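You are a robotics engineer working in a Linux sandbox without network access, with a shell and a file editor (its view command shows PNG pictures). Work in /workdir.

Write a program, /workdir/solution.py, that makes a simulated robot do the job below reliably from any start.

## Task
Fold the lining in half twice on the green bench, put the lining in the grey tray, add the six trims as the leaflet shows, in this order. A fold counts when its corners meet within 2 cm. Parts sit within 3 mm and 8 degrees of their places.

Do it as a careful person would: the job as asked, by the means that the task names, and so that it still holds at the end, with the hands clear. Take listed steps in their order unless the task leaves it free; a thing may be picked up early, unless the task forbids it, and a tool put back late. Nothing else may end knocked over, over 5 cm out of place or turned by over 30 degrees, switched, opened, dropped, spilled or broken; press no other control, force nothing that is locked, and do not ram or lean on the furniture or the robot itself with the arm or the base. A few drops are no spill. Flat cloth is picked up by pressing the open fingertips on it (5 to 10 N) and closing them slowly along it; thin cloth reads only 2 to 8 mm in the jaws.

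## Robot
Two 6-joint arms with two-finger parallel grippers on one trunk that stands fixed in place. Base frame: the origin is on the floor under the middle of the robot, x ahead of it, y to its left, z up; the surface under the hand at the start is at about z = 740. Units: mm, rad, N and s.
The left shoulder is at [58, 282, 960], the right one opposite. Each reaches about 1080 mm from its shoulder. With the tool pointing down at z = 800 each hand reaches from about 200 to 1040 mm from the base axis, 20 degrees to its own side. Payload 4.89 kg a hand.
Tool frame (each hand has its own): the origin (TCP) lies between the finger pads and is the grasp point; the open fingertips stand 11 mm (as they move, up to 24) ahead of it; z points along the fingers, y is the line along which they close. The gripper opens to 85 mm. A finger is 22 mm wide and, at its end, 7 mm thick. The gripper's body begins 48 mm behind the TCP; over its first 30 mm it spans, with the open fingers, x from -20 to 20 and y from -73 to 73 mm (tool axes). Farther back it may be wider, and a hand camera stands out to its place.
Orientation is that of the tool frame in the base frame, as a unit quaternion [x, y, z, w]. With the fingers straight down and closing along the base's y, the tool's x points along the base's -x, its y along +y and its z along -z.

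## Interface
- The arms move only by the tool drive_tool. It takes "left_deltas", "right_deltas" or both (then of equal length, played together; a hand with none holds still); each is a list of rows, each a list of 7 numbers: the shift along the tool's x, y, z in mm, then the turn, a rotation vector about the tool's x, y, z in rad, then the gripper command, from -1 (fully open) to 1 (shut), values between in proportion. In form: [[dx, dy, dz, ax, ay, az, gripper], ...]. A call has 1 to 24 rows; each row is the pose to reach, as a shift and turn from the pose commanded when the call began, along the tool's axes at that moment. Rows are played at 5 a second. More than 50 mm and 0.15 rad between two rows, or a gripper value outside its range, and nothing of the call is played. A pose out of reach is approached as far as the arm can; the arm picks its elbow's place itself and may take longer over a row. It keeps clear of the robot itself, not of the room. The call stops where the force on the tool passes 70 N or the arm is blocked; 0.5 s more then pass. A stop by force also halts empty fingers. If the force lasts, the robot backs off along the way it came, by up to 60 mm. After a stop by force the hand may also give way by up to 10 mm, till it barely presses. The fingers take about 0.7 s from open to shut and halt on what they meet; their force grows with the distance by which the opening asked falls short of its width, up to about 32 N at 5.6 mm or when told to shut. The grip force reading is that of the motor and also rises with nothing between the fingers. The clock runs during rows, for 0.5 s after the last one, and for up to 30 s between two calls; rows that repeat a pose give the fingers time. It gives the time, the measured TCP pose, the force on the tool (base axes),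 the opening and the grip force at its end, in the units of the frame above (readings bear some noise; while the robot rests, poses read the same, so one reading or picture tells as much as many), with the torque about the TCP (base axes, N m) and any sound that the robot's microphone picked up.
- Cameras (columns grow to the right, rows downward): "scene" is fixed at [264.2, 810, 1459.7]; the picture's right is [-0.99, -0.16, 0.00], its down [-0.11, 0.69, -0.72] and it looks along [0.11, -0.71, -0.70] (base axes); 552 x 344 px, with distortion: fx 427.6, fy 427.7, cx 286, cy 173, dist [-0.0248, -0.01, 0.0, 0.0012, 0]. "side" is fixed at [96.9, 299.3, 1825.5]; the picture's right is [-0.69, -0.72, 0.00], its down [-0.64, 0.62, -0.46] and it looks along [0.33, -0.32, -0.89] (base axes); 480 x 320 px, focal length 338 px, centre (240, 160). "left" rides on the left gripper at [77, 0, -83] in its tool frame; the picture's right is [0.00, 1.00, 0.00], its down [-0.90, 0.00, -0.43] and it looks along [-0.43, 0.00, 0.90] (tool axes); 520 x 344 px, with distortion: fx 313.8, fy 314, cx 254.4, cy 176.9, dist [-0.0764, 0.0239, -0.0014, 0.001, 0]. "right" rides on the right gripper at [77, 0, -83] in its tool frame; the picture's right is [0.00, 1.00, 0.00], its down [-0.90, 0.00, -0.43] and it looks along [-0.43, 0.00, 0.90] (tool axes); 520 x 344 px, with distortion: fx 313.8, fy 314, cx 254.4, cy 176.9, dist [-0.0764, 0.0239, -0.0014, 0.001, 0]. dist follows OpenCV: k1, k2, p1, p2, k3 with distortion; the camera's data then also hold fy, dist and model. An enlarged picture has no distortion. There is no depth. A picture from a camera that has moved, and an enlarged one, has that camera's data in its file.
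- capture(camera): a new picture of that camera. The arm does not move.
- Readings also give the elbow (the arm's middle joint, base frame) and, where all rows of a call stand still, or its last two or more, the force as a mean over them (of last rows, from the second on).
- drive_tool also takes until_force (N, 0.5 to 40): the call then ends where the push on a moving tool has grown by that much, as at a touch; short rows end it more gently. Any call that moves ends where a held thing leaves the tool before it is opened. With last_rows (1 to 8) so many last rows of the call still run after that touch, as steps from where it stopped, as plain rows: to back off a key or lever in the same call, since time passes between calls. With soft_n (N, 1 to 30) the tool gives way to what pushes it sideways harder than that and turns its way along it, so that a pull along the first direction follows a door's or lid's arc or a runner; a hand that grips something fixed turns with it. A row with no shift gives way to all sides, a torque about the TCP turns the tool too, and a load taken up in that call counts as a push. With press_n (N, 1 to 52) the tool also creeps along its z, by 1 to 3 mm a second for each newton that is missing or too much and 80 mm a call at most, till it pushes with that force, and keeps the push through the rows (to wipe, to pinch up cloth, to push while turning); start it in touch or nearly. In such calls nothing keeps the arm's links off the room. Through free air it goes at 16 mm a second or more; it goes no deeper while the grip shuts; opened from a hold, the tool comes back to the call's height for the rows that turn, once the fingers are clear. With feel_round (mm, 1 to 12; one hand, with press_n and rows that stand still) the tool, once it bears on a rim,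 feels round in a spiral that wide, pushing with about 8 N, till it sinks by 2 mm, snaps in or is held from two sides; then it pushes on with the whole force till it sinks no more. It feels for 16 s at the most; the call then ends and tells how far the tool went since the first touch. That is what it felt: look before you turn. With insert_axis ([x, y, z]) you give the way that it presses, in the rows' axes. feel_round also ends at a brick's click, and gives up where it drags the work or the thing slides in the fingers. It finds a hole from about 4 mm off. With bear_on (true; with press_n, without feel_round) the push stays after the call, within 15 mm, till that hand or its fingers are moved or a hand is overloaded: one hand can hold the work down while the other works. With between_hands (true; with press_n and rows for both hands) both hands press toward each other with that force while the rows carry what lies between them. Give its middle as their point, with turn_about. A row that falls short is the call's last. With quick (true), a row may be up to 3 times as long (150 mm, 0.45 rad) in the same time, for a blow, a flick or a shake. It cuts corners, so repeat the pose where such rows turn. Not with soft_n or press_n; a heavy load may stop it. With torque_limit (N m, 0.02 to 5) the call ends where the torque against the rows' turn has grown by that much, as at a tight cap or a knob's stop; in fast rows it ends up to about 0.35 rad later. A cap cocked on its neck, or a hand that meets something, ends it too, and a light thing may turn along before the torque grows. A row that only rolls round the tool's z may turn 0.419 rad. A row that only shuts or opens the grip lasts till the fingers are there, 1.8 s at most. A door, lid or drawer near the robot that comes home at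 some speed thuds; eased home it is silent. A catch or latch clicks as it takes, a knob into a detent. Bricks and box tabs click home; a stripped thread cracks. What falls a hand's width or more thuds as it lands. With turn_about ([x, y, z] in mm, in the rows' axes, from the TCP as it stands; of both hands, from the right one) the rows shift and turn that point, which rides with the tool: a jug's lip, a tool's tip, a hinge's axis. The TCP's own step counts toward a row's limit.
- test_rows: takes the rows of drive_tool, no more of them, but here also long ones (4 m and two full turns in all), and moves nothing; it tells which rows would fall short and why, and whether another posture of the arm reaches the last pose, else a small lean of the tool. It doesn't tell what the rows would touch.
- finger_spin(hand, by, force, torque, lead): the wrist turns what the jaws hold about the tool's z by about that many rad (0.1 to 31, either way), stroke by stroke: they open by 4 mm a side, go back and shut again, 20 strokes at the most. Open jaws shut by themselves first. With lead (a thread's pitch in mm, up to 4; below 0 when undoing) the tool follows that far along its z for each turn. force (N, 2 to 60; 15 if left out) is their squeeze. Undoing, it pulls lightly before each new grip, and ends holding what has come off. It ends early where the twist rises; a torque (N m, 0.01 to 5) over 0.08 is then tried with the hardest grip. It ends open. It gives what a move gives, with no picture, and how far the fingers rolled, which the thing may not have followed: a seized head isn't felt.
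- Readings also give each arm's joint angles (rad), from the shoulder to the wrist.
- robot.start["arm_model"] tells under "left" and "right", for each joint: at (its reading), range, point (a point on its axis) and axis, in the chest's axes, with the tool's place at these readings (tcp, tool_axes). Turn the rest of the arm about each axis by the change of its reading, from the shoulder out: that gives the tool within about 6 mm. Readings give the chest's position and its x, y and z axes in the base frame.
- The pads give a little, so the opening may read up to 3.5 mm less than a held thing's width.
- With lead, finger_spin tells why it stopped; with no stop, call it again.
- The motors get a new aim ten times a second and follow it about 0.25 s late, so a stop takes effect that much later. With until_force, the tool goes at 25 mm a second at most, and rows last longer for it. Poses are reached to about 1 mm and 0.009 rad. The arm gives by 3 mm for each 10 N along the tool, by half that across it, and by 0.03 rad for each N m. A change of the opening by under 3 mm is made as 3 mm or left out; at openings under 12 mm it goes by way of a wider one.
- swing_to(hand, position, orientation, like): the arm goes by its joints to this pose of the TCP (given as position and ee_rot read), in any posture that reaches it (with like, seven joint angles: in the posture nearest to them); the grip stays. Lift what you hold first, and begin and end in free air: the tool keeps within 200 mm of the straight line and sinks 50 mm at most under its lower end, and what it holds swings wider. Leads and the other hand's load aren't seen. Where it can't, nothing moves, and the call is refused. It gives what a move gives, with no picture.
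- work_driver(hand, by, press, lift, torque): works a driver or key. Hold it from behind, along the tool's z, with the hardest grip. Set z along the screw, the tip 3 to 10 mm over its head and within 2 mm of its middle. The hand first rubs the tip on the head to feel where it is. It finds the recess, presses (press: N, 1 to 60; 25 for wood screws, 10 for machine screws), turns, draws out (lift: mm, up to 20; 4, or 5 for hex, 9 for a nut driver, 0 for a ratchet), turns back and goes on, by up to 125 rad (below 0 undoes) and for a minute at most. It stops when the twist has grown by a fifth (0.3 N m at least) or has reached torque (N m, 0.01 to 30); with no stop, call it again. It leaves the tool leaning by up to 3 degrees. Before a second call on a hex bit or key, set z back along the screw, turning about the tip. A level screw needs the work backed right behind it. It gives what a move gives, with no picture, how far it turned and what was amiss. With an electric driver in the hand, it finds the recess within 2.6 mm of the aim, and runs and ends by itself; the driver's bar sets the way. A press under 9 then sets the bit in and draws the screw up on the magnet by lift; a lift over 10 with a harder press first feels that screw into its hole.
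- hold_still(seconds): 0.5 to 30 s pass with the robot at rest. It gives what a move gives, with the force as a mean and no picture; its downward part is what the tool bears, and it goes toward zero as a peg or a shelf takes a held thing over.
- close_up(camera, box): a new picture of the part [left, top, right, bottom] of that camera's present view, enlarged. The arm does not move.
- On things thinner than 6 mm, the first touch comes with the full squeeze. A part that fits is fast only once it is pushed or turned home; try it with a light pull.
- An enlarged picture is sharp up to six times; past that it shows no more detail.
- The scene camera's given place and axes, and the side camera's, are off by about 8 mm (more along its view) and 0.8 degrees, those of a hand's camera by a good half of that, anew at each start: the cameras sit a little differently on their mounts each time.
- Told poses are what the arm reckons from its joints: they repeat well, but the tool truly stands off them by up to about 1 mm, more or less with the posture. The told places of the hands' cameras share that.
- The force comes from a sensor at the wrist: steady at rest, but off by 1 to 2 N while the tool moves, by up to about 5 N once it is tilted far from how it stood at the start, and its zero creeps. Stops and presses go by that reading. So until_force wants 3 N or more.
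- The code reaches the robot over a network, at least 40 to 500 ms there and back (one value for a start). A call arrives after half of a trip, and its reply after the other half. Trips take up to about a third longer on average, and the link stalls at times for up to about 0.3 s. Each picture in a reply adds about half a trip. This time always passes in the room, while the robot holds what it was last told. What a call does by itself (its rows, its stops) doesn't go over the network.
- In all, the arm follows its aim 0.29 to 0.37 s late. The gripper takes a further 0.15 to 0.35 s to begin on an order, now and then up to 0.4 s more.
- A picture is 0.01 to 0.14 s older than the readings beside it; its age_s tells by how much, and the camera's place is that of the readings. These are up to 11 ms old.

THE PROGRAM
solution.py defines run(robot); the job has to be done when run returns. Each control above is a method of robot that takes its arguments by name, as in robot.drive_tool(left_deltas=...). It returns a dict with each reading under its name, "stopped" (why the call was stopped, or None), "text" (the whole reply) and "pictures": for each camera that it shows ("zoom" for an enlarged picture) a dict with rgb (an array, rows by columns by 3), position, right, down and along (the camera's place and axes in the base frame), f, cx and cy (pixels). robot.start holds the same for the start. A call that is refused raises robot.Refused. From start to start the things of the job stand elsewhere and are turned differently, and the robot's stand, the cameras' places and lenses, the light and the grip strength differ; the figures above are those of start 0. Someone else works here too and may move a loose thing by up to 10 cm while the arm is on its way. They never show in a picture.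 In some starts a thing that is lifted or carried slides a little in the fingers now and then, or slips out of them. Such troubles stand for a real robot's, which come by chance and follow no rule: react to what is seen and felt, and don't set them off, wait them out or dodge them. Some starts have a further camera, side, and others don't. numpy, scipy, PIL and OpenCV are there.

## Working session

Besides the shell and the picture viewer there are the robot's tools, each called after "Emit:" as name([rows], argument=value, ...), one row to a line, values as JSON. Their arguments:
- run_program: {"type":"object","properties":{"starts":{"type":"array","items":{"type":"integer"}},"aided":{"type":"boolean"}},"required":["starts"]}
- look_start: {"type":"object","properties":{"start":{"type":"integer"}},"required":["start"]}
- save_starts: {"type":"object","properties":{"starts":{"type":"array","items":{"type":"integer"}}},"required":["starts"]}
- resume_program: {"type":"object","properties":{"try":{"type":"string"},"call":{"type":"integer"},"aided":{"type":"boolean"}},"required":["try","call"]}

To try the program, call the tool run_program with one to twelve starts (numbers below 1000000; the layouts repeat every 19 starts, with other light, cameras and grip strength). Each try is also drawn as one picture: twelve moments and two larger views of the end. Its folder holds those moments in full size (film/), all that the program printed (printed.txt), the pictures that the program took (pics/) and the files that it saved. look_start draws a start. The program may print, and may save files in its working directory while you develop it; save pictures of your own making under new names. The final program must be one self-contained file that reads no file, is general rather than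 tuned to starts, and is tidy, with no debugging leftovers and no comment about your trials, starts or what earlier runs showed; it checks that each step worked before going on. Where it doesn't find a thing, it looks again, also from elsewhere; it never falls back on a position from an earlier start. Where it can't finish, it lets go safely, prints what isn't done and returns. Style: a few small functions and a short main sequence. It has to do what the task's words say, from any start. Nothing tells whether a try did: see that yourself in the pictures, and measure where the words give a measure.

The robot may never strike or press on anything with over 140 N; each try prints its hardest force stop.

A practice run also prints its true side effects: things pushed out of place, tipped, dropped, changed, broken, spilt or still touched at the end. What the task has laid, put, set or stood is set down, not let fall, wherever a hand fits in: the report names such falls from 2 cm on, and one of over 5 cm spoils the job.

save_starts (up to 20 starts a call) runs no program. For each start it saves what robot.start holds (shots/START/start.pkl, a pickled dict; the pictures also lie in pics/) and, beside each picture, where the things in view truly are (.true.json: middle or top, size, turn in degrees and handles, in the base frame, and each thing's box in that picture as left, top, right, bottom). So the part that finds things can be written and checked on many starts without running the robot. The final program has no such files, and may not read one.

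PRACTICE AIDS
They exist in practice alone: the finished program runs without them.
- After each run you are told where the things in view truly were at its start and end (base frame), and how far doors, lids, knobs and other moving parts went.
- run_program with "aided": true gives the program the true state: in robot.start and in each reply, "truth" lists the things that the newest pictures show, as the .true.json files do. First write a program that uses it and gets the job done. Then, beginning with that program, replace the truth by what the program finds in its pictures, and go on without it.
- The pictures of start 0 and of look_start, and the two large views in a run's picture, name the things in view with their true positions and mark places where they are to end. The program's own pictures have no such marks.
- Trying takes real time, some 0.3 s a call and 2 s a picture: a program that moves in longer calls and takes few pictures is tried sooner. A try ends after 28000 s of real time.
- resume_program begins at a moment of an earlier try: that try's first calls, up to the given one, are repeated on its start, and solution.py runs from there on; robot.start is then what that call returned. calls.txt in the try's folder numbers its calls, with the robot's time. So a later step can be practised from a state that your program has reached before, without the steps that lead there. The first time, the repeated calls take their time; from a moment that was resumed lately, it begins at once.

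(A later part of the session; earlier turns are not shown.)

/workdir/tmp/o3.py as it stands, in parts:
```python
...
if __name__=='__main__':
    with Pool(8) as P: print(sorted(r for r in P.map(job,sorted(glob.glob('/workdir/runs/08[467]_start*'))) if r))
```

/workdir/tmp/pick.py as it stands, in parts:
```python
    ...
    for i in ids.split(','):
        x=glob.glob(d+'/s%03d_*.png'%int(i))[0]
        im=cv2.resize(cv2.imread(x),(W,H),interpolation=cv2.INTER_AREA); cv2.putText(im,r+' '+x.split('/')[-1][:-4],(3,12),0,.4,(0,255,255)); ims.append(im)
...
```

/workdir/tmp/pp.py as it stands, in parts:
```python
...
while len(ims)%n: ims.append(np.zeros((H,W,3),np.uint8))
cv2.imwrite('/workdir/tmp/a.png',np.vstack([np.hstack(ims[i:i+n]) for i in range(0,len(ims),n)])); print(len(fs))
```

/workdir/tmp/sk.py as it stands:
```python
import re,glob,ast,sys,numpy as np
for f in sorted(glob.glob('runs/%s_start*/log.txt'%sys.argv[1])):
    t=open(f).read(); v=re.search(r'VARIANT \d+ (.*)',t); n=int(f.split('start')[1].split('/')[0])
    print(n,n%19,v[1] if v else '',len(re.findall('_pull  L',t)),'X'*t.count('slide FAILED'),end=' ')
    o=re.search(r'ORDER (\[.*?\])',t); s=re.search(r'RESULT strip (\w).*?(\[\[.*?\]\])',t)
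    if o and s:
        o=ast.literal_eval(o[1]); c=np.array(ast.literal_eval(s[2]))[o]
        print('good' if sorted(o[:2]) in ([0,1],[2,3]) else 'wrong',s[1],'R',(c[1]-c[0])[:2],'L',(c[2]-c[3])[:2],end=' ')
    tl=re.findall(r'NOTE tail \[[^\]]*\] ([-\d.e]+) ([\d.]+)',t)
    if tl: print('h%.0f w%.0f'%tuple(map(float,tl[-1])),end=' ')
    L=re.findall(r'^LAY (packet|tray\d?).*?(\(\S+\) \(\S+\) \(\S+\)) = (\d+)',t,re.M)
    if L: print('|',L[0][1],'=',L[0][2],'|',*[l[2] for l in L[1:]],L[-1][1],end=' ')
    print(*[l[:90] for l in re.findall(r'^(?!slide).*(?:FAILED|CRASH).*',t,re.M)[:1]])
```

Emit:
run_program(starts=[1111,1112,1113,1115,1116,1117,1118,1119,1120,1121,1122,1123], aided=true)

```text
start 1111: the program ran to its end; ended at 963 s after 487 calls; force stops 0; side effects: none; picture: runs/093_start1111/film.png
truly, at the start (base frame, mm): lining middle [388.0, -389.0, 755.0], its own corners [[360.0, -418.0, 741.0], [299.0, -371.0, 745.0], [355.0, -286.0, 741.0], [481.0, -476.0, 741.0]], 32% lying open; green bench top [620.0, 175.0, 740.0], turned 90.0 degrees; grey tray top [360.0, 220.0, 746.0], turned -90.0 degrees; small webbing roll middle [570.0, 451.0, 761.0], turned 163.0 degrees; small thread cone middle [461.0, 476.0, 788.0], turned -113.0 degrees; zip tape roll middle [417.0, 391.0, 764.0], turned -4.0 degrees; wound bobbin middle [399.0, 465.0, 755.0], turned 105.0 degrees; wound bobbin middle [362.0, 415.0, 755.0], turned -90.0 degrees; strap buckle middle [279.0, 424.0, 759.0], turned 163.0 degrees; trims board middle [415.0, 440.0, 747.0], turned -90.0 degrees; tray leaflet middle [690.0, 40.0, 873.0], turned -90.0 degrees; grey tray middle [420.0, 220.0, 774.0], turned -90.0 degrees
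truly, at the end (base frame, mm): lining middle [359.0, 204.0, 749.0], its own corners [[418.0, 116.0, 747.0], [417.0, 115.0, 747.0], [423.0, 119.0, 749.0], [418.0, 120.0, 748.0]], 26% lying open; green bench top [620.0, 175.0, 740.0], turned 90.0 degrees; grey tray top [356.0, 220.0, 746.0], turned -90.0 degrees; small webbing roll middle [546.0, 306.0, 770.0], turned 142.0 degrees; small thread cone middle [549.0, 220.0, 797.0], turned -152.0 degrees; zip tape roll middle [547.0, 135.0, 773.0], turned -2.0 degrees; wound bobbin middle [490.0, 260.0, 764.0], turned 73.0 degrees; wound bobbin middle [490.0, 316.0, 764.0], turned -117.0 degrees; strap buckle middle [492.0, 176.0, 764.0], turned -90.0 degrees; grey tray middle [416.0, 220.0, 774.0], turned -90.0 degrees; tray leaflet middle [690.0, 40.0, 873.0], turned -90.0 degrees; trims board middle [415.0, 440.0, 747.0], turned -90.0 degrees

start 1112: the program ran to its end; ended at 759 s after 510 calls; force stops 0; side effects: none; picture: runs/093_start1112/film.png
truly, at the start (base frame, mm): lining middle [487.0, -411.0, 754.0], its own corners [[447.0, -431.0, 741.0], [411.0, -368.0, 745.0], [550.0, -257.0, 741.0], [549.0, -514.0, 741.0]], 37% lying open; green bench top [670.0, 75.0, 740.0], turned 90.0 degrees; grey tray top [410.0, 120.0, 746.0], turned -90.0 degrees; small webbing roll middle [603.0, 414.0, 760.0], turned 78.0 degrees; small thread cone middle [338.0, 397.0, 788.0], turned 24.0 degrees; zip tape roll middle [472.0, 302.0, 764.0], turned -90.0 degrees; wound bobbin middle [466.0, 378.0, 755.0], turned 28.0 degrees; wound bobbin middle [405.0, 376.0, 755.0], turned 53.0 degrees; strap buckle middle [303.0, 286.0, 755.0], turned 1.0 degrees; tray leaflet middle [740.0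, -60.0, 873.0], turned -90.0 degrees; grey tray middle [470.0, 120.0, 774.0], turned -90.0 degrees; trims board middle [457.0, 337.0, 747.0], turned -90.0 degrees
truly, at the end (base frame, mm): lining middle [408.0, 109.0, 749.0], its own corners [[473.0, 28.0, 749.0], [470.0, 27.0, 749.0], [473.0, 24.0, 747.0], [467.0, 26.0, 747.0]], 26% lying open; green bench top [670.0, 75.0, 740.0], turned 90.0 degrees; grey tray top [407.0, 122.0, 746.0], turned -90.0 degrees; small webbing roll middle [596.0, 207.0, 770.0], turned -19.0 degrees; small thread cone middle [600.0, 123.0, 797.0], turned -27.0 degrees; zip tape roll middle [598.0, 37.0, 773.0], turned -130.0 degrees; wound bobbin middle [541.0, 217.0, 764.0], turned -12.0 degrees; wound bobbin middle [541.0, 162.0, 764.0], turned 28.0 degrees; strap buckle middle [543.0, 76.0, 764.0], turned 90.0 degrees; grey tray middle [467.0, 122.0, 774.0], turned -90.0 degrees; tray leaflet middle [740.0, -60.0, 873.0], turned -90.0 degrees; trims board middle [457.0, 337.0, 747.0], turned -90.0 degrees

start 1113: the program ran to its end; ended at 782 s after 505 calls; force stops 0; side effects: none; picture: runs/093_start1113/film.png
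truly, at the start (base frame, mm): lining middle [388.0, -415.0, 755.0], its own corners [[344.0, -440.0, 741.0], [321.0, -399.0, 762.0], [378.0, -278.0, 741.0], [446.0, -497.0, 742.0]], 33% lying open; green bench top [620.0, 125.0, 740.0], turned 90.0 degrees; grey tray top [360.0, 170.0, 746.0], turned -90.0 degrees; small webbing roll middle [564.0, 363.0, 761.0], turned -71.0 degrees; small thread cone middle [534.0, 444.0, 788.0], turned 84.0 degrees; zip tape roll middle [414.0, 367.0, 764.0], turned -91.0 degrees; wound bobbin middle [392.0, 429.0, 755.0], turned -50.0 degrees; wound bobbin middle [346.0, 378.0, 755.0], turned -91.0 degrees; strap buckle middle [249.0, 362.0, 755.0], turned 133.0 degrees; grey tray middle [420.0, 170.0, 774.0], turned -90.0 degrees; tray leaflet middle [690.0, -10.0, 873.0], turned -90.0 degrees; trims board middle [400.0, 402.0, 747.0], turned -91.0 degrees
truly, at the end (base frame, mm): lining middle [360.0, 172.0, 749.0], its own corners [[423.0, 92.0, 748.0], [425.0, 90.0, 747.0], [432.0, 95.0, 748.0], [426.0, 93.0, 748.0]], 26% lying open; green bench top [620.0, 125.0, 740.0], turned 90.0 degrees; grey tray top [357.0, 171.0, 746.0], turned -90.0 degrees; small webbing roll middle [546.0, 256.0, 770.0], turned -68.0 degrees; small thread cone middle [549.0, 171.0, 797.0], turned 102.0 degrees; zip tape roll middle [547.0, 87.0, 773.0], turned -146.0 degrees; wound bobbin middle [490.0, 211.0, 764.0], turned -82.0 degrees; wound bobbin middle [491.0, 267.0, 764.0], turned -102.0 degrees; strap buckle middle [491.0, 127.0, 764.0], turned 90.0 degrees; grey tray middle [417.0, 171.0, 774.0], turned -90.0 degrees; tray leaflet middle [690.0, -10.0, 873.0], turned -90.0 degrees; trims board middle [400.0, 402.0, 747.0],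 turned -91.0 degrees

start 1115: the program ran to its end; ended at 962 s after 525 calls; force stops 1, the hardest at 70 N; side effects: none; picture: runs/093_start1115/film.png
truly, at the start (base frame, mm): lining middle [448.0, -456.0, 754.0], its own corners [[422.0, -498.0, 741.0], [353.0, -455.0, 741.0], [413.0, -302.0, 741.0], [549.0, -519.0, 741.0]], 37% lying open; green bench top [620.0, 125.0, 740.0], turned 90.0 degrees; grey tray top [360.0, 170.0, 746.0], turned -90.0 degrees; small webbing roll middle [539.0, 377.0, 761.0], turned 18.0 degrees; small thread cone middle [550.0, 485.0, 784.0], turned 137.0 degrees; zip tape roll middle [397.0, 363.0, 764.0], turned 83.0 degrees; wound bobbin middle [425.0, 426.0, 755.0], turned 8.0 degrees; wound bobbin middle [328.0, 362.0, 755.0], turned -126.0 degrees; strap buckle middle [265.0, 361.0, 755.0], turned -177.0 degrees; grey tray middle [420.0, 170.0, 774.0], turned -90.0 degrees; trims board middle [414.0, 404.0, 747.0], turned -94.0 degrees; tray leaflet middle [690.0, -10.0, 873.0], turned -90.0 degrees
truly, at the end (base frame, mm): lining middle [363.0, 171.0, 749.0], its own corners [[423.0, 82.0, 747.0], [419.0, 81.0, 747.0], [443.0, 108.0, 747.0], [419.0, 83.0, 748.0]], 27% lying open; green bench top [620.0, 125.0, 740.0], turned 90.0 degrees; grey tray top [359.0, 170.0, 746.0], turned -90.0 degrees; small webbing roll middle [550.0, 255.0, 770.0], turned -3.0 degrees; small thread cone middle [552.0, 170.0, 797.0], turned 46.0 degrees; zip tape roll middle [549.0, 85.0, 773.0], turned 28.0 degrees; wound bobbin middle [493.0, 265.0, 764.0], turned -13.0 degrees; wound bobbin middle [493.0, 210.0, 764.0], turned -177.0 degrees; strap buckle middle [494.0, 124.0, 764.0], turned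 90.0 degrees; grey tray middle [419.0, 170.0, 774.0], turned -90.0 degrees; tray leaflet middle [690.0, -10.0, 873.0], turned -90.0 degrees; trims board middle [414.0, 404.0, 747.0], turned -94.0 degrees

start 1116: the program ran to its end; ended at 957 s after 546 calls; force stops 2, the hardest at 70 N; side effects: none; picture: runs/093_start1116/film.png
truly, at the start (base frame, mm): lining middle [443.0, -378.0, 754.0], its own corners [[403.0, -411.0, 740.0], [352.0, -354.0, 741.0], [453.0, -216.0, 741.0], [525.0, -474.0, 741.0]], 38% lying open; green bench top [620.0, 125.0, 740.0], turned 90.0 degrees; grey tray top [360.0, 170.0, 746.0], turned -90.0 degrees; small webbing roll middle [523.0, 372.0, 761.0], turned 145.0 degrees; small thread cone middle [513.0, 456.0, 788.0], turned -179.0 degrees; zip tape roll middle [428.0, 389.0, 764.0], turned -166.0 degrees; wound bobbin middle [362.0, 430.0, 755.0], turned -90.0 degrees; wound bobbin middle [359.0, 326.0, 755.0], turned -111.0 degrees; strap buckle middle [305.0, 436.0, 758.0], turned -111.0 degrees; grey tray middle [420.0, 170.0, 774.0], turned -90.0 degrees; trims board middle [415.0, 390.0, 747.0], turned -90.0 degrees; tray leaflet middle [690.0, -10.0, 873.0], turned -90.0 degrees; roll of pouch cloth middle [854.0, -400.0, 782.0], turned -180.0 degrees
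truly, at the end (base frame, mm): lining middle [360.0, 161.0, 749.0], its own corners [[428.0, 80.0, 747.0], [426.0, 78.0, 747.0], [428.0, 82.0, 749.0], [427.0, 84.0, 748.0]], 26% lying open; green bench top [620.0, 125.0, 740.0], turned 90.0 degrees; grey tray top [360.0, 169.0, 746.0], turned -90.0 degrees; small webbing roll middle [551.0, 253.0, 770.0], turned 105.0 degrees; small thread cone middle [553.0, 168.0, 797.0], turned 148.0 degrees; zip tape roll middle [550.0, 83.0, 773.0], turned 147.0 degrees; wound bobbin middle [494.0, 263.0, 764.0], turned -107.0 degrees; wound bobbin middle [494.0, 208.0, 764.0], turned 170.0 degrees; strap buckle middle [494.0, 123.0, 764.0], turned -90.0 degrees; grey tray middle [420.0, 168.0, 774.0], turned -90.0 degrees; tray leaflet middle [690.0, -10.0, 873.0], turned -90.0 degrees; trims board middle [415.0, 390.0, 747.0], turned -90.0 degrees

start 1117: the program ran to its end; ended at 862 s after 499 calls; force stops 0; side effects: none; picture: runs/093_start1117/film.png
truly, at the start (base frame, mm): lining middle [479.0, -492.0, 757.0], its own corners [[443.0, -517.0, 741.0], [434.0, -497.0, 758.0], [440.0, -371.0, 741.0], [587.0, -550.0, 741.0]], 31% lying open; green bench top [670.0, 75.0, 740.0], turned 90.0 degrees; grey tray top [410.0, 120.0, 746.0], turned -90.0 degrees; small webbing roll middle [611.0, 299.0, 761.0], turned -123.0 degrees; small thread cone middle [538.0, 430.0, 784.0], turned -84.0 degrees; zip tape roll middle [480.0, 305.0, 764.0], turned -90.0 degrees; wound bobbin middle [370.0, 293.0, 755.0], turned 114.0 degrees; wound bobbin middle [411.0, 358.0, 755.0], turned -111.0 degrees; strap buckle middle [332.0, 344.0, 760.0], turned -177.0 degrees; trims board middle [465.0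, 340.0, 747.0], turned -90.0 degrees; grey tray middle [470.0, 120.0, 774.0], turned -90.0 degrees; tray leaflet middle [740.0, -60.0, 873.0], turned -90.0 degrees; roll of pouch cloth middle [904.0, -450.0, 782.0], turned -180.0 degrees
truly, at the end (base frame, mm): lining middle [413.0, 126.0, 750.0], its own corners [[489.0, 54.0, 747.0], [491.0, 55.0, 747.0], [500.0, 71.0, 748.0], [487.0, 54.0, 748.0]], 25% lying open; green bench top [670.0, 75.0, 740.0], turned 90.0 degrees; grey tray top [410.0, 120.0, 746.0], turned -90.0 degrees; small webbing roll middle [600.0, 206.0, 770.0], turned -138.0 degrees; small thread cone middle [603.0, 121.0, 797.0], turned 173.0 degrees; zip tape roll middle [600.0, 36.0, 773.0], turned -136.0 degrees; wound bobbin middle [544.0, 216.0, 764.0], turned 116.0 degrees; wound bobbin middle [543.0, 161.0, 764.0], turned -121.0 degrees; strap buckle middle [544.0, 75.0, 764.0], turned 90.0 degrees; grey tray middle [470.0, 120.0, 774.0], turned -90.0 degrees; tray leaflet middle [740.0, -60.0, 873.0], turned -90.0 degrees; trims board middle [465.0, 340.0, 747.0], turned -90.0 degrees

start 1118: the program ran to its end; ended at 745 s after 515 calls; force stops 0; side effects: none; picture: runs/093_start1118/film.png
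truly, at the start (base frame, mm): lining middle [484.0, -421.0, 756.0], its own corners [[457.0, -460.0, 741.0], [389.0, -440.0, 767.0], [439.0, -271.0, 741.0], [590.0, -468.0, 741.0]], 36% lying open; green bench top [670.0, 75.0, 740.0], turned 90.0 degrees; grey tray top [410.0, 120.0, 746.0], turned -90.0 degrees; small webbing roll middle [594.0, 299.0, 761.0], turned -92.0 degrees; small thread cone middle [627.0, 428.0, 783.0], turned 105.0 degrees; zip tape roll middle [484.0, 303.0, 764.0], turned -92.0 degrees; wound bobbin middle [418.0, 380.0, 755.0], turned -92.0 degrees; wound bobbin middle [432.0, 329.0, 755.0], turned -75.0 degrees; strap buckle middle [324.0, 328.0, 757.0], turned -50.0 degrees; grey tray middle [470.0, 120.0, 774.0], turned -90.0 degrees; trims board middle [470.0, 338.0, 747.0], turned -92.0 degrees; tray leaflet middle [740.0, -60.0, 873.0], turned -90.0 degrees
truly, at the end (base frame, mm): lining middle [415.0, 121.0, 749.0], its own corners [[488.0, 46.0, 748.0], [488.0, 45.0, 747.0], [490.0, 49.0, 749.0], [485.0, 48.0, 749.0]], 26% lying open; green bench top [670.0, 75.0, 740.0], turned 90.0 degrees; grey tray top [409.0, 120.0, 746.0], turned -90.0 degrees; small webbing roll middle [600.0, 205.0, 770.0], turned -107.0 degrees; small thread cone middle [602.0, 121.0, 797.0], turned 38.0 degrees; zip tape roll middle [600.0, 36.0, 773.0], turned -139.0 degrees; wound bobbin middle [543.0, 215.0, 764.0], turned -108.0 degrees; wound bobbin middle [543.0, 160.0, 764.0], turned -98.0 degrees; strap buckle middle [545.0, 75.0, 764.0], turned -91.0 degrees; grey tray middle [469.0, 120.0, 774.0], turned -90.0 degrees; tray leaflet middle [740.0, -60.0, 873.0], turned -90.0 degrees; trims board middle [470.0, 338.0, 747.0], turned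 -92.0 degrees

start 1119: the program ran to its end; ended at 766 s after 492 calls; force stops 0; side effects: none; picture: runs/093_start1119/film.png
truly, at the start (base frame, mm): lining middle [485.0, -382.0, 756.0], its own corners [[445.0, -404.0, 741.0], [434.0, -382.0, 754.0], [452.0, -308.0, 743.0], [557.0, -458.0, 741.0]], 26% lying open; green bench top [620.0, 125.0, 740.0], turned 90.0 degrees; grey tray top [360.0, 170.0, 746.0], turned -90.0 degrees; small webbing roll middle [542.0, 358.0, 761.0], turned -89.0 degrees; small thread cone middle [447.0, 481.0, 784.0], turned -148.0 degrees; zip tape roll middle [425.0, 341.0, 764.0], turned -79.0 degrees; wound bobbin middle [363.0, 428.0, 755.0], turned -89.0 degrees; wound bobbin middle [364.0, 363.0, 755.0], turned -89.0 degrees; strap buckle middle [275.0, 368.0, 758.0], turned 126.0 degrees; roll of pouch cloth middle [854.0, -400.0, 782.0], turned -180.0 degrees; tray leaflet middle [692.0, -66.0, 873.0], turned -90.0 degrees; roll of pouch cloth middle [969.0, -410.0, 790.0], turned -180.0 degrees; trims board middle [417.0, 390.0, 747.0], turned -89.0 degrees; grey tray middle [420.0, 170.0, 774.0], turned -90.0 degrees
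truly, at the end (base frame, mm): lining middle [364.0, 156.0, 749.0], its own corners [[438.0, 81.0, 749.0], [435.0, 79.0, 748.0], [434.0, 77.0, 747.0], [429.0, 76.0, 747.0]], 26% lying open; green bench top [620.0, 125.0, 740.0], turned 90.0 degrees; grey tray top [359.0, 171.0, 746.0], turned -90.0 degrees; small webbing roll middle [549.0, 256.0, 770.0], turned -102.0 degrees; small thread cone middle [553.0, 171.0, 797.0], turned 115.0 degrees; zip tape roll middle [549.0, 86.0, 773.0], turned -178.0 degrees; wound bobbin middle [493.0, 211.0, 764.0], turned -125.0 degrees; wound bobbin middle [493.0, 266.0, 764.0], turned -108.0 degrees; strap buckle middle [494.0, 126.0, 764.0], turned -90.0 degrees; grey tray middle [419.0, 171.0, 774.0], turned -90.0 degrees; trims board middle [417.0, 390.0, 747.0], turned -89.0 degrees; tray leaflet middle [692.0, -66.0, 873.0], turned -90.0 degrees

start 1120: the program ran to its end; ended at 746 s after 473 calls; force stops 0; side effects: none; picture: runs/093_start1120/film.png
truly, at the start (base frame, mm): lining middle [456.0, -414.0, 754.0], its own corners [[419.0, -426.0, 741.0], [384.0, -369.0, 742.0], [473.0, -260.0, 741.0], [524.0, -518.0, 741.0]], 36% lying open; green bench top [670.0, 75.0, 740.0], turned 90.0 degrees; grey tray top [410.0, 120.0, 746.0], turned -90.0 degrees; small webbing roll middle [580.0, 369.0, 761.0], turned -60.0 degrees; small thread cone middle [481.0, 385.0, 788.0], turned 36.0 degrees; zip tape roll middle [480.0, 293.0, 764.0], turned -134.0 degrees; wound bobbin middle [412.0, 380.0, 755.0], turned -90.0 degrees; wound bobbin middle [382.0, 281.0, 755.0], turned -16.0 degrees; strap buckle middle [348.0, 382.0, 758.0], turned 25.0 degrees; grey tray middle [470.0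, 120.0, 774.0], turned -90.0 degrees; tray leaflet middle [740.0, -60.0, 873.0], turned -90.0 degrees; roll of pouch cloth middle [904.0, -450.0, 782.0], turned -180.0 degrees; trims board middle [465.0, 340.0, 747.0], turned -90.0 degrees; roll of pouch cloth middle [1019.0, -460.0, 790.0], turned -180.0 degrees
truly, at the end (base frame, mm): lining middle [420.0, 127.0, 750.0], its own corners [[497.0, 58.0, 748.0], [494.0, 54.0, 748.0], [496.0, 53.0, 747.0], [489.0, 53.0, 747.0]], 25% lying open; green bench top [670.0, 75.0, 740.0], turned 90.0 degrees; grey tray top [407.0, 121.0, 746.0], turned -90.0 degrees; small webbing roll middle [598.0, 204.0, 770.0], turned -85.0 degrees; small thread cone middle [600.0, 120.0, 797.0], turned 3.0 degrees; zip tape roll middle [597.0, 35.0, 773.0], turned -133.0 degrees; wound bobbin middle [541.0, 215.0, 764.0], turned -139.0 degrees; wound bobbin middle [541.0, 160.0, 764.0], turned 35.0 degrees; strap buckle middle [541.0, 75.0, 764.0], turned -90.0 degrees; grey tray middle [467.0, 120.0, 774.0], turned -90.0 degrees; tray leaflet middle [740.0, -60.0, 873.0], turned -90.0 degrees; trims board middle [465.0, 341.0, 747.0], turned -90.0 degrees

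start 1121: the program ran to its end; ended at 848 s after 549 calls; force stops 0; side effects: none; picture: runs/093_start1121/film.png
truly, at the start (base frame, mm): lining middle [407.0, -355.0, 753.0], its own corners [[380.0, -401.0, 741.0], [317.0, -346.0, 741.0], [361.0, -203.0, 741.0], [522.0, -417.0, 741.0]], 38% lying open; green bench top [620.0, 125.0, 740.0], turned 90.0 degrees; grey tray top [360.0, 170.0, 746.0], turned -90.0 degrees; small webbing roll middle [540.0, 433.0, 761.0], turned -9.0 degrees; small thread cone middle [466.0, 446.0, 788.0], turned -84.0 degrees; zip tape roll middle [418.0, 368.0, 764.0], turned -84.0 degrees; wound bobbin middle [406.0, 421.0, 755.0], turned 35.0 degrees; wound bobbin middle [357.0, 361.0, 755.0], turned -50.0 degrees; strap buckle middle [247.0, 392.0, 755.0], turned 75.0 degrees; tray leaflet middle [690.0, -10.0, 873.0], turned -90.0 degrees; trims board middle [400.0, 401.0, 747.0], turned -84.0 degrees; roll of pouch cloth middle [854.0, -400.0, 782.0], turned -180.0 degrees; grey tray middle [420.0, 170.0, 774.0], turned -90.0 degrees
truly, at the end (base frame, mm): lining middle [365.0, 187.0, 749.0], its own corners [[443.0, 118.0, 747.0], [442.0, 116.0, 747.0], [445.0, 122.0, 749.0], [442.0, 119.0, 748.0]], 26% lying open; green bench top [620.0, 125.0, 740.0], turned 90.0 degrees; grey tray top [360.0, 170.0, 746.0], turned -90.0 degrees; small webbing roll middle [549.0, 255.0, 770.0], turned -46.0 degrees; small thread cone middle [552.0, 171.0, 797.0], turned -122.0 degrees; zip tape roll middle [550.0, 86.0, 773.0], turned -96.0 degrees; wound bobbin middle [493.0, 266.0, 764.0], turned 8.0 degrees; wound bobbin middle [494.0, 210.0, 764.0], turned -75.0 degrees; strap buckle middle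 [495.0, 126.0, 764.0], turned -90.0 degrees; grey tray middle [420.0, 170.0, 774.0], turned -90.0 degrees; tray leaflet middle [690.0, -10.0, 873.0], turned -90.0 degrees; trims board middle [399.0, 401.0, 747.0], turned -84.0 degrees

start 1122: the program ran to its end; ended at 757 s after 494 calls; force stops 0; side effects: none; picture: runs/093_start1122/film.png
truly, at the start (base frame, mm): lining middle [535.0, -412.0, 753.0], its own corners [[492.0, -449.0, 741.0], [447.0, -378.0, 741.0], [543.0, -260.0, 741.0], [618.0, -510.0, 741.0]], 39% lying open; green bench top [670.0, 75.0, 740.0], turned 90.0 degrees; grey tray top [410.0, 120.0, 746.0], turned -90.0 degrees; small webbing roll middle [586.0, 300.0, 761.0], turned -94.0 degrees; small thread cone middle [585.0, 474.0, 759.0], turned 177.0 degrees; zip tape roll middle [476.0, 308.0, 764.0], turned -94.0 degrees; wound bobbin middle [457.0, 366.0, 755.0], turned 154.0 degrees; wound bobbin middle [401.0, 367.0, 755.0], turned 131.0 degrees; strap buckle middle [313.0, 346.0, 757.0], turned -23.0 degrees; grey tray middle [470.0, 120.0, 774.0], turned -90.0 degrees; tray leaflet middle [740.0, -60.0, 873.0], turned -90.0 degrees; trims board middle [464.0, 344.0, 747.0], turned -94.0 degrees
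truly, at the end (base frame, mm): lining middle [409.0, 122.0, 749.0], its own corners [[486.0, 52.0, 748.0], [482.0, 48.0, 748.0], [485.0, 47.0, 747.0], [478.0, 46.0, 747.0]], 27% lying open; green bench top [670.0, 75.0, 740.0], turned 90.0 degrees; grey tray top [405.0, 119.0, 746.0], turned -90.0 degrees; small webbing roll middle [595.0, 203.0, 770.0], turned -104.0 degrees; small thread cone middle [598.0, 118.0, 797.0], turned 100.0 degrees; zip tape roll middle [594.0, 34.0, 773.0], turned -114.0 degrees; wound bobbin middle [539.0, 159.0, 764.0], turned 135.0 degrees; wound bobbin middle [539.0, 214.0, 764.0], turned 80.0 degrees; strap buckle middle [541.0, 74.0, 764.0], turned -90.0 degrees; grey tray middle [465.0, 119.0, 774.0], turned -90.0 degrees; tray leaflet middle [740.0, -60.0, 873.0], turned -90.0 degrees; trims board middle [464.0, 344.0, 747.0], turned -94.0 degrees

start 1123: the program ran to its end; ended at 896 s after 505 calls; force stops 0; side effects: none; picture: runs/093_start1123/film.png
truly, at the start (base frame, mm): lining middle [426.0, -448.0, 758.0], its own corners [[394.0, -480.0, 741.0], [342.0, -437.0, 755.0], [368.0, -394.0, 745.0], [524.0, -515.0, 741.0]], 27% lying open; green bench top [620.0, 125.0, 740.0], turned 90.0 degrees; grey tray top [360.0, 170.0, 746.0], turned -90.0 degrees; small webbing roll middle [582.0, 346.0, 760.0], turned -114.0 degrees; small thread cone middle [529.0, 421.0, 788.0], turned 93.0 degrees; zip tape roll middle [418.0, 372.0, 764.0], turned -18.0 degrees; wound bobbin middle [312.0, 428.0, 755.0], turned -132.0 degrees; wound bobbin middle [407.0, 433.0, 755.0], turned 87.0 degrees; strap buckle middle [295.0, 350.0, 759.0], turned 19.0 degrees; tray leaflet middle [690.0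, -10.0, 873.0], turned -90.0 degrees; roll of pouch cloth middle [854.0, -400.0, 782.0], turned -180.0 degrees; trims board middle [415.0, 390.0, 747.0], turned -90.0 degrees; grey tray middle [420.0, 170.0, 774.0], turned -90.0 degrees; roll of pouch cloth middle [969.0, -410.0, 790.0], turned -180.0 degrees
truly, at the end (base frame, mm): lining middle [357.0, 177.0, 749.0], its own corners [[426.0, 99.0, 747.0], [425.0, 98.0, 747.0], [431.0, 105.0, 749.0], [424.0, 98.0, 748.0]], 25% lying open; green bench top [620.0, 125.0, 740.0], turned 90.0 degrees; grey tray top [357.0, 170.0, 746.0], turned -90.0 degrees; small webbing roll middle [547.0, 255.0, 770.0], turned -146.0 degrees; small thread cone middle [551.0, 170.0, 797.0], turned 103.0 degrees; zip tape roll middle [547.0, 86.0, 773.0], turned -111.0 degrees; wound bobbin middle [491.0, 265.0, 764.0], turned 172.0 degrees; wound bobbin middle [491.0, 210.0, 764.0], turned 49.0 degrees; strap buckle middle [493.0, 125.0, 764.0], turned -90.0 degrees; grey tray middle [417.0, 170.0, 774.0], turned -90.0 degrees; tray leaflet middle [690.0, -10.0, 873.0], turned -90.0 degrees; trims board middle [415.0, 390.0, 747.0], turned -90.0 degrees
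```

```bash
cd /workdir && python3 tmp/sk.py 093; for s in 1115 1117; do echo == $s; grep -E "LAY|NOTE|RESULT (flat|strip|packet|tray)|raise_end|FAILED" runs/093_start$s/log.txt | cut -c1-260; done; grep -c failed runs/093_*/log.txt
```

```text
1111 9  9  good T R [ 0 -8] L [ 6 -8] h12 w110 | (0,-6) (-1,-2) (4,-2) = 6 | 17 11 8 8 (2,1) (1,5) (6,5) 
1112 10  7  good T R [  4 -12] L [10 -7] h7 w109 | (4,-10) (1,-7) (4,-9) = 10 | 7 7 6 (6,0) (3,2) (6,3) 
1113 11  12  good T R [-2 -1] L [ 5 -8] h15 w113 | (-3,-2) (1,3) (6,3) = 9 | 25 10 10 (-2,2) (2,3) (8,6) 
1115 13  9 X good T R [  2 -11] L [ 5 -7] h13 w111 | (2,-11) (-5,-14) (5,-2) = 15 | 38 34 35 (4,2) (0,2) (18,30) 
1116 14  14 XX good T R [ 0 -5] L [ 6 -6] h11 w111 | (2,-1) (-3,1) (0,-2) = 5 | 7 6 6 (3,3) (0,6) (2,5) 
1117 15  9  good T R [ 1 -1] L [ 4 -4] h11 w113 | (-1,1) (-3,2) (1,3) = 4 | 18 21 (-2,-1) (-4,-1) (10,15) 
1118 16  7  good T R [ -2 -10] L [  4 -10] h10 w111 | (-3,-9) (-6,-6) (-3,-8) = 9 | 5 5 5 5 (-1,2) (-3,4) (1,5) 
1119 17  11  good T R [ 3 -6] L [11 -4] h12 w106 | (2,-5) (2,-1) (4,-1) = 5 | 9 10 10 (5,1) (6,3) (9,6) 
1120 18  8  good T R [ 9 -6] L [ 6 -4] h-1 w116 | (8,-5) (4,-4) (7,0) = 9 | 10 10 10 9 (6,0) (5,1) (8,5) 
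1121 0  12  good T R [ 2 -3] L [ 5 -8] h15 w111 | (2,-1) (-1,-1) (3,0) = 4 | 11 7 6 6 (1,1) (0,2) (3,5) 
1122 1  7  good T R [ 4 -7] L [ 9 -4] h9 w108 | (3,-6) (-1,-5) (2,-3) = 6 | 7 11 10 (7,1) (4,2) (8,7) 
1123 2  9  good T R [  0 -10] L [  6 -10] h17 w110 | (0,-8) (-3,-9) (1,-7) = 10 | 24 15 9 (1,1) (-1,0) (6,7) 
== 1115
slide FAILED a hand met something
RESULT flat [[578, -602, 741], [289, -490, 741], [387, -201, 741], [675, -304, 741]] sides [313, 309, 305, 305] open 0.97 top 748.0 {}
  NOTE pressed l[ 527.8 -268.9  764.8] F[ 1.2 -0.4  5. ] g2.1/35.2 r[ 436.  -534.9  765.3] F[-0.6 -0.3  1.2] g2.1/35.2
  NOTE hang [[-4, -338, -135], [-6, -327, -137], [-5, -16, -138], [1, -25, -140]]
RESULT strip True[161.6 326. ] [[509, -338, 741], [507, -327, 741], [507, -15, 741], [512, -22, 741]] sides [316, 11, 312, 8] open 0.51 top 755.0 {}
  NOTE corner [484.6 -19.4 759.7] 0 0 [435.8 -82.3 880.9] TRUE [[509, -337, 741], [508, -326, 741], [486, -18, 760], [490, -26, 759]]
[137-148 s28 t312 r472] raise_end  [370.6 -36. ]  -> [484.6 -19.4 759.7] 
  NOTE held [array([-30. ,  -2.9, -13.5]), array([-30.6,  -0.7, -19.5])] l[474.8 -29.1 786.7] F[-0.4 -6.2 -1.3] g2.1/34.8 r[ 431.3 -106.   893.6] F[ 0.9 -0.6  0.5] g2.1/35.0
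  NOTE tail [ 490.3 -208.2] 3.97350896614258 110.75336665663649 [30. 21.] 30 TRUE [[494, -208, 741], [491, -198, 741], [517, -44, 938], [513, -51, 930]]
  NOTE tail [ 489.5 -193.2] 13.060463756635643 110.75336665663649 [30. 21.] 30 TRUE [[494, -192, 741], [490, -183, 741], [490, -156, 815], [486, -155, 808]]
  NOTE down [array([-27.9,   0.1, -15.4]), array([-31.5,   6.1, -19.8])] l[ 458.7 -185.1  771.7] F[-10.7  -1.6  -1.3] g2.1/35.1 r[ 351.6 -195.8  778.3] F[11.1  4.5  2.5] g2.1/34.9
LAY packet L area 0.27 c[ 401.1 -136.1] size[161.7 165.6] fill 0.971 rot 13  (2,-11) (-5,-14) (5,-2) = 15 z [1 2 2 4] L1 [ -86 -561] g 20.1 F [0.5 0.3 0.1]
RESULT packet [[494, -197, 742], [490, -187, 741], [495, -188, 744], [488, -202, 742]] sides [7, 10, 5, 15] open 0.27 top 758.0 {}
  NOTE pressed l[ 397.  -115.8  765.5] F[-0.4  3.4 12.1] g6.9/21.9 r[ 450.4 -419.8 1081.1] F[-0.4 -0.2  0. ] g85.2/0.0
LAY shut (2,-11) (-3,-14) (6,2) = 17 z [1 1 1 2] L1 [ 79 -89] g 6.9 F [-0.4  3.4 12.1]
LAY up (2,-8) (-2,-10) (12,20) = 32 z [1 1 2 2] L1 [ 82 -77] g 4.5 F [ 0.7  0.6 -0.5]
LAY in (3,1) (-1,2) (18,36) = 40 z [7 7 9 7] L1 [  76 -106] g 4.5 F [ 0.3  0.2 -0.1]
LAY tray L area 0.26 c[363.2 191.6] size[170.8 160.6] fill 0.925 rot 2  (3,1) (0,1) (19,33) = 38 z [7 7 9 7] L1 [ 51 -57] g 85.2 F [-0.2  0.4 -0.8]
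RESULT tray [[440, 116, 747], [437, 115, 747], [455, 149, 747], [437, 116, 749]] sides [3, 3, 38, 37] open 0.26 top 771.0 {}
LAY tray1 L area 0.27 c[363.5 192.2] size[170. 167.] fill 0.902 rot 0  (3,1) (-1,1) (19,29) = 34 z [7 7 8 7] L1 [ 52 -59] g 85.2 F [-0.8  0.8 -1.1]
RESULT tray1 [[438, 112, 747], [435, 111, 747], [454, 140, 747], [434, 112, 748]] sides [4, 3, 34, 34] open 0.27 top 766.0 {}
LAY tray2 L area 0.27 c[361.8 171.8] size[171.  166.2] fill 0.903 rot -10  (4,2) (0,2) (18,30) = 35 z [7 7 8 7] L1 [ 50 -82] g 84.9 F [-0.5  0.1 -1.1]
RESULT tray2 [[424, 82, 747], [420, 81, 747], [443, 108, 747], [420, 83, 748]] sides [4, 4, 35, 33] open 0.27 top 766.0 {}
== 1117
RESULT flat [[583, -595, 741], [289, -504, 741], [382, -204, 741], [679, -302, 741]] sides [308, 307, 314, 312] open 0.98 top 749.0 {}
  NOTE pressed l[ 524.9 -267.7  765.3] F[ 1.1 -0.5  5.1] g1.9/15.5 r[ 439.1 -537.3  765.5] F[-1.1  0.2  7. ] g1.9/20.9
  NOTE hang [[-10, -377, -137], [-14, -380, -139], [0, -66, -142], [3, -73, -141]]
RESULT strip True[162.9 318. ] [[510, -381, 742], [509, -380, 741], [508, -64, 741], [512, -68, 741]] sides [313, 1, 316, 5] open 0.49 top 755.0 {}
  NOTE corner [502.3 -69.6 764.1] 1 0 [ 435.5 -131.7  880.2] TRUE [[510, -380, 742], [509, -380, 741], [505, -66, 767], [505, -71, 767]]
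[139-150 s29 t297 r437] raise_end  [370.7 -84.3]  -> [502.3 -69.6 764.1] 
  NOTE held [array([-25.9,  -6.2, -21.1]), array([-29.3,  -1.3, -25.7])] l[489.4 -78.6 789.2] F[ 0.  -2.8 -2. ] g1.9/26.5 r[ 430.7 -155.3  892.8] F[ 1.2 -2.1  0.6] g1.9/30.6
  NOTE tail [ 488.4 -203. ] 2.516858737853538 113.32637557025384 [30. 21.] 30 TRUE [[490, -205, 742], [489, -206, 741], [517, -51, 945], [512, -51, 940]]
  NOTE tail [ 487.5 -188.7] 11.014931716577058 113.32637557025384 [30. 21.] 30 TRUE [[489, -190, 742], [490, -191, 741], [493, -155, 820], [489, -153, 814]]
  NOTE down [array([-25.3,  -6.8, -20.1]), array([-30. ,  -1.5, -27.5])] l[ 460.1 -176.7  772.4] F[-0.1  1.9  1.2] g1.9/26.5 r[ 347.4 -186.   778. ] F[ 0.8 -0.7  0.9] g1.9/31.2
LAY packet L area 0.27 c[ 400.1 -125.7] size[161.7 160.3] fill 0.988 rot 9  (-1,1) (-3,2) (1,3) = 4 z [1 2 3 4] L1 [ -54 -568] g 20.0 F [ 0.  -0.4 -0.1]
RESULT packet [[489, -190, 742], [490, -191, 741], [491, -188, 744], [487, -189, 743]] sides [2, 1, 4, 4] open 0.26 top 752.0 {}
  NOTE pressed l[ 397.7 -106.   766. ] F[ 0.6  2.9 12.3] g3.5/30.7 r[ 449.7 -419.3 1078.9] F[-0.2 -0.5  0.5] g85.1/0.0
LAY shut (0,0) (-2,2) (1,3) = 3 z [1 2 3 3] L1 [ 82 -97] g 3.5 F [ 0.6  2.9 12.3]
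LAY up (0,1) (-2,2) (6,9) = 11 z [1 2 3 4] L1 [ 76 -87] g 3.5 F [-0.1 -0.3 -0.4]
LAY in (-1,2) (-2,3) (8,17) = 18 z [7 8 9 9] L1 [  77 -107] g 3.5 F [-0.3 -0.5 -0.1]
LAY tray L area 0.23 c[409.6 132.5] size[164.  152.1] fill 0.903 rot 0  (-1,1) (-2,2) (8,16) = 18 z [7 8 9 9] L1 [ 54 -57] g 85.1 F [-0.7  0.2 -0.6]
RESULT tray [[486, 64, 748], [487, 63, 747], [495, 79, 749], [485, 65, 749]] sides [1, 1, 18, 17] open 0.23 top 781.0 {}
LAY tray1 L area 0.25 c[410.6 124.6] size[165.6 155.7] fill 0.934 rot 4  (-2,-1) (-4,-1) (10,15) = 21 z [7 7 8 8] L1 [ 53 -70] g 85.1 F [-0.7  0.8 -0.5]
RESULT tray1 [[489, 54, 747], [491, 55, 747], [500, 71, 748], [487, 54, 748]] sides [2, 2, 18, 21] open 0.25 top 769.0 {}
runs/093_start1111/log.txt:0
runs/093_start1112/log.txt:1
runs/093_start1113/log.txt:0
runs/093_start1115/log.txt:1
runs/093_start1116/log.txt:1
runs/093_start1117/log.txt:1
runs/093_start1118/log.txt:1
runs/093_start1119/log.txt:0
runs/093_start1120/log.txt:0
runs/093_start1121/log.txt:1
runs/093_start1122/log.txt:0
runs/093_start1123/log.txt:0
```

```bash
cd /workdir && for s in 1115 1117 1113 1123; do grep -E "put_in_tray|stow_lining" runs/093_start$s/log.txt | cut -c1-40; done; cat > tmp/zz.py <<'EOF'
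import cv2,glob,numpy as np,sys
# zz.py ncols run_start:n,n  -> crops around the lining
n=int(sys.argv[1]); W=1500//n; ims=[]
for a in sys.argv[2:]:
    r,ids=a.split(':'); d=sorted(glob.glob('/workdir/runs/'+r.replace('_','_start')+'*'))[-1]
    for i in ids.split(','):
        x=glob.glob(d+'/s%03d_*.png'%int(i))[0]; im=cv2.imread(x)
        h=cv2.cvtColor(im,cv2.COLOR_BGR2HSV); m=((h[...,0]>17)&(h[...,0]<35)&(h[...,1]>150)).astype(np.uint8)
        k,lab,st,c=cv2.connectedComponentsWithStats(m); j=1+np.argmax(st[1:,4]) if k>1 else 0
        x0,y0,w,hh=st[j,:4]; s=max(w,hh)*1.2; cx,cy=x0+w/2,y0+hh/2
        im=cv2.warpAffine(im,np.array([[W/s,0,W/2-cx*W/s],[0,W/s,W/2-cy*W/s]]),(W,W),flags=cv2.INTER_CUBIC)
        cv2.putText(im,r+' '+x.split('/')[-1][:-4],(3,12),0,.45,(255,0,0)); ims.append(im)
while len(ims)%n: ims.append(np.zeros((W,W,3),np.uint8))
cv2.imwrite('/workdir/tmp/a.png',np.vstack([np.hstack(ims[i:i+n]) for i in range(0,len(ims),n)]))
EOF
```

```text
[185-197 s41 t433 r853] put_in_tray  L a
[173-215 s44 t466 r928] stow_lining  L a
[187-198 s42 t397 r738] put_in_tray  L a
[175-208 s44 t414 r778] stow_lining  L a
[211-223 s45 t412 r802] put_in_tray  L a
[199-240 s48 t439 r866] stow_lining  L a
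[184-196 s41 t402 r819] put_in_tray  L a
[172-213 s44 t434 r905] stow_lining  L a
```

```bash
cd /workdir && ls runs/093_start1115/s03[3-9]*png runs/093_start1115/s04[0-5]*png runs/093_start1117/s03[3-9]*png | xargs -n1 basename | tr '\n' ' '; python3 tmp/zz.py 5 093_1115:33,40,42,43,44 093_1117:34,41,43,44,44 093_1113:37,44,46,47,48 093_1123:33,40,42,43,44
```

```text
s033_r.png s034_l.png s035_l.png s036_l.png s037_l.png s038_l.png s039_l.png s040_l.png s041_l.png s042_l.png s043_l.png s044_l.png s045_l.png s033_l.png s034_r.png s035_l.png s036_l.png s037_l.png s038_l.png s039_l.png 
```

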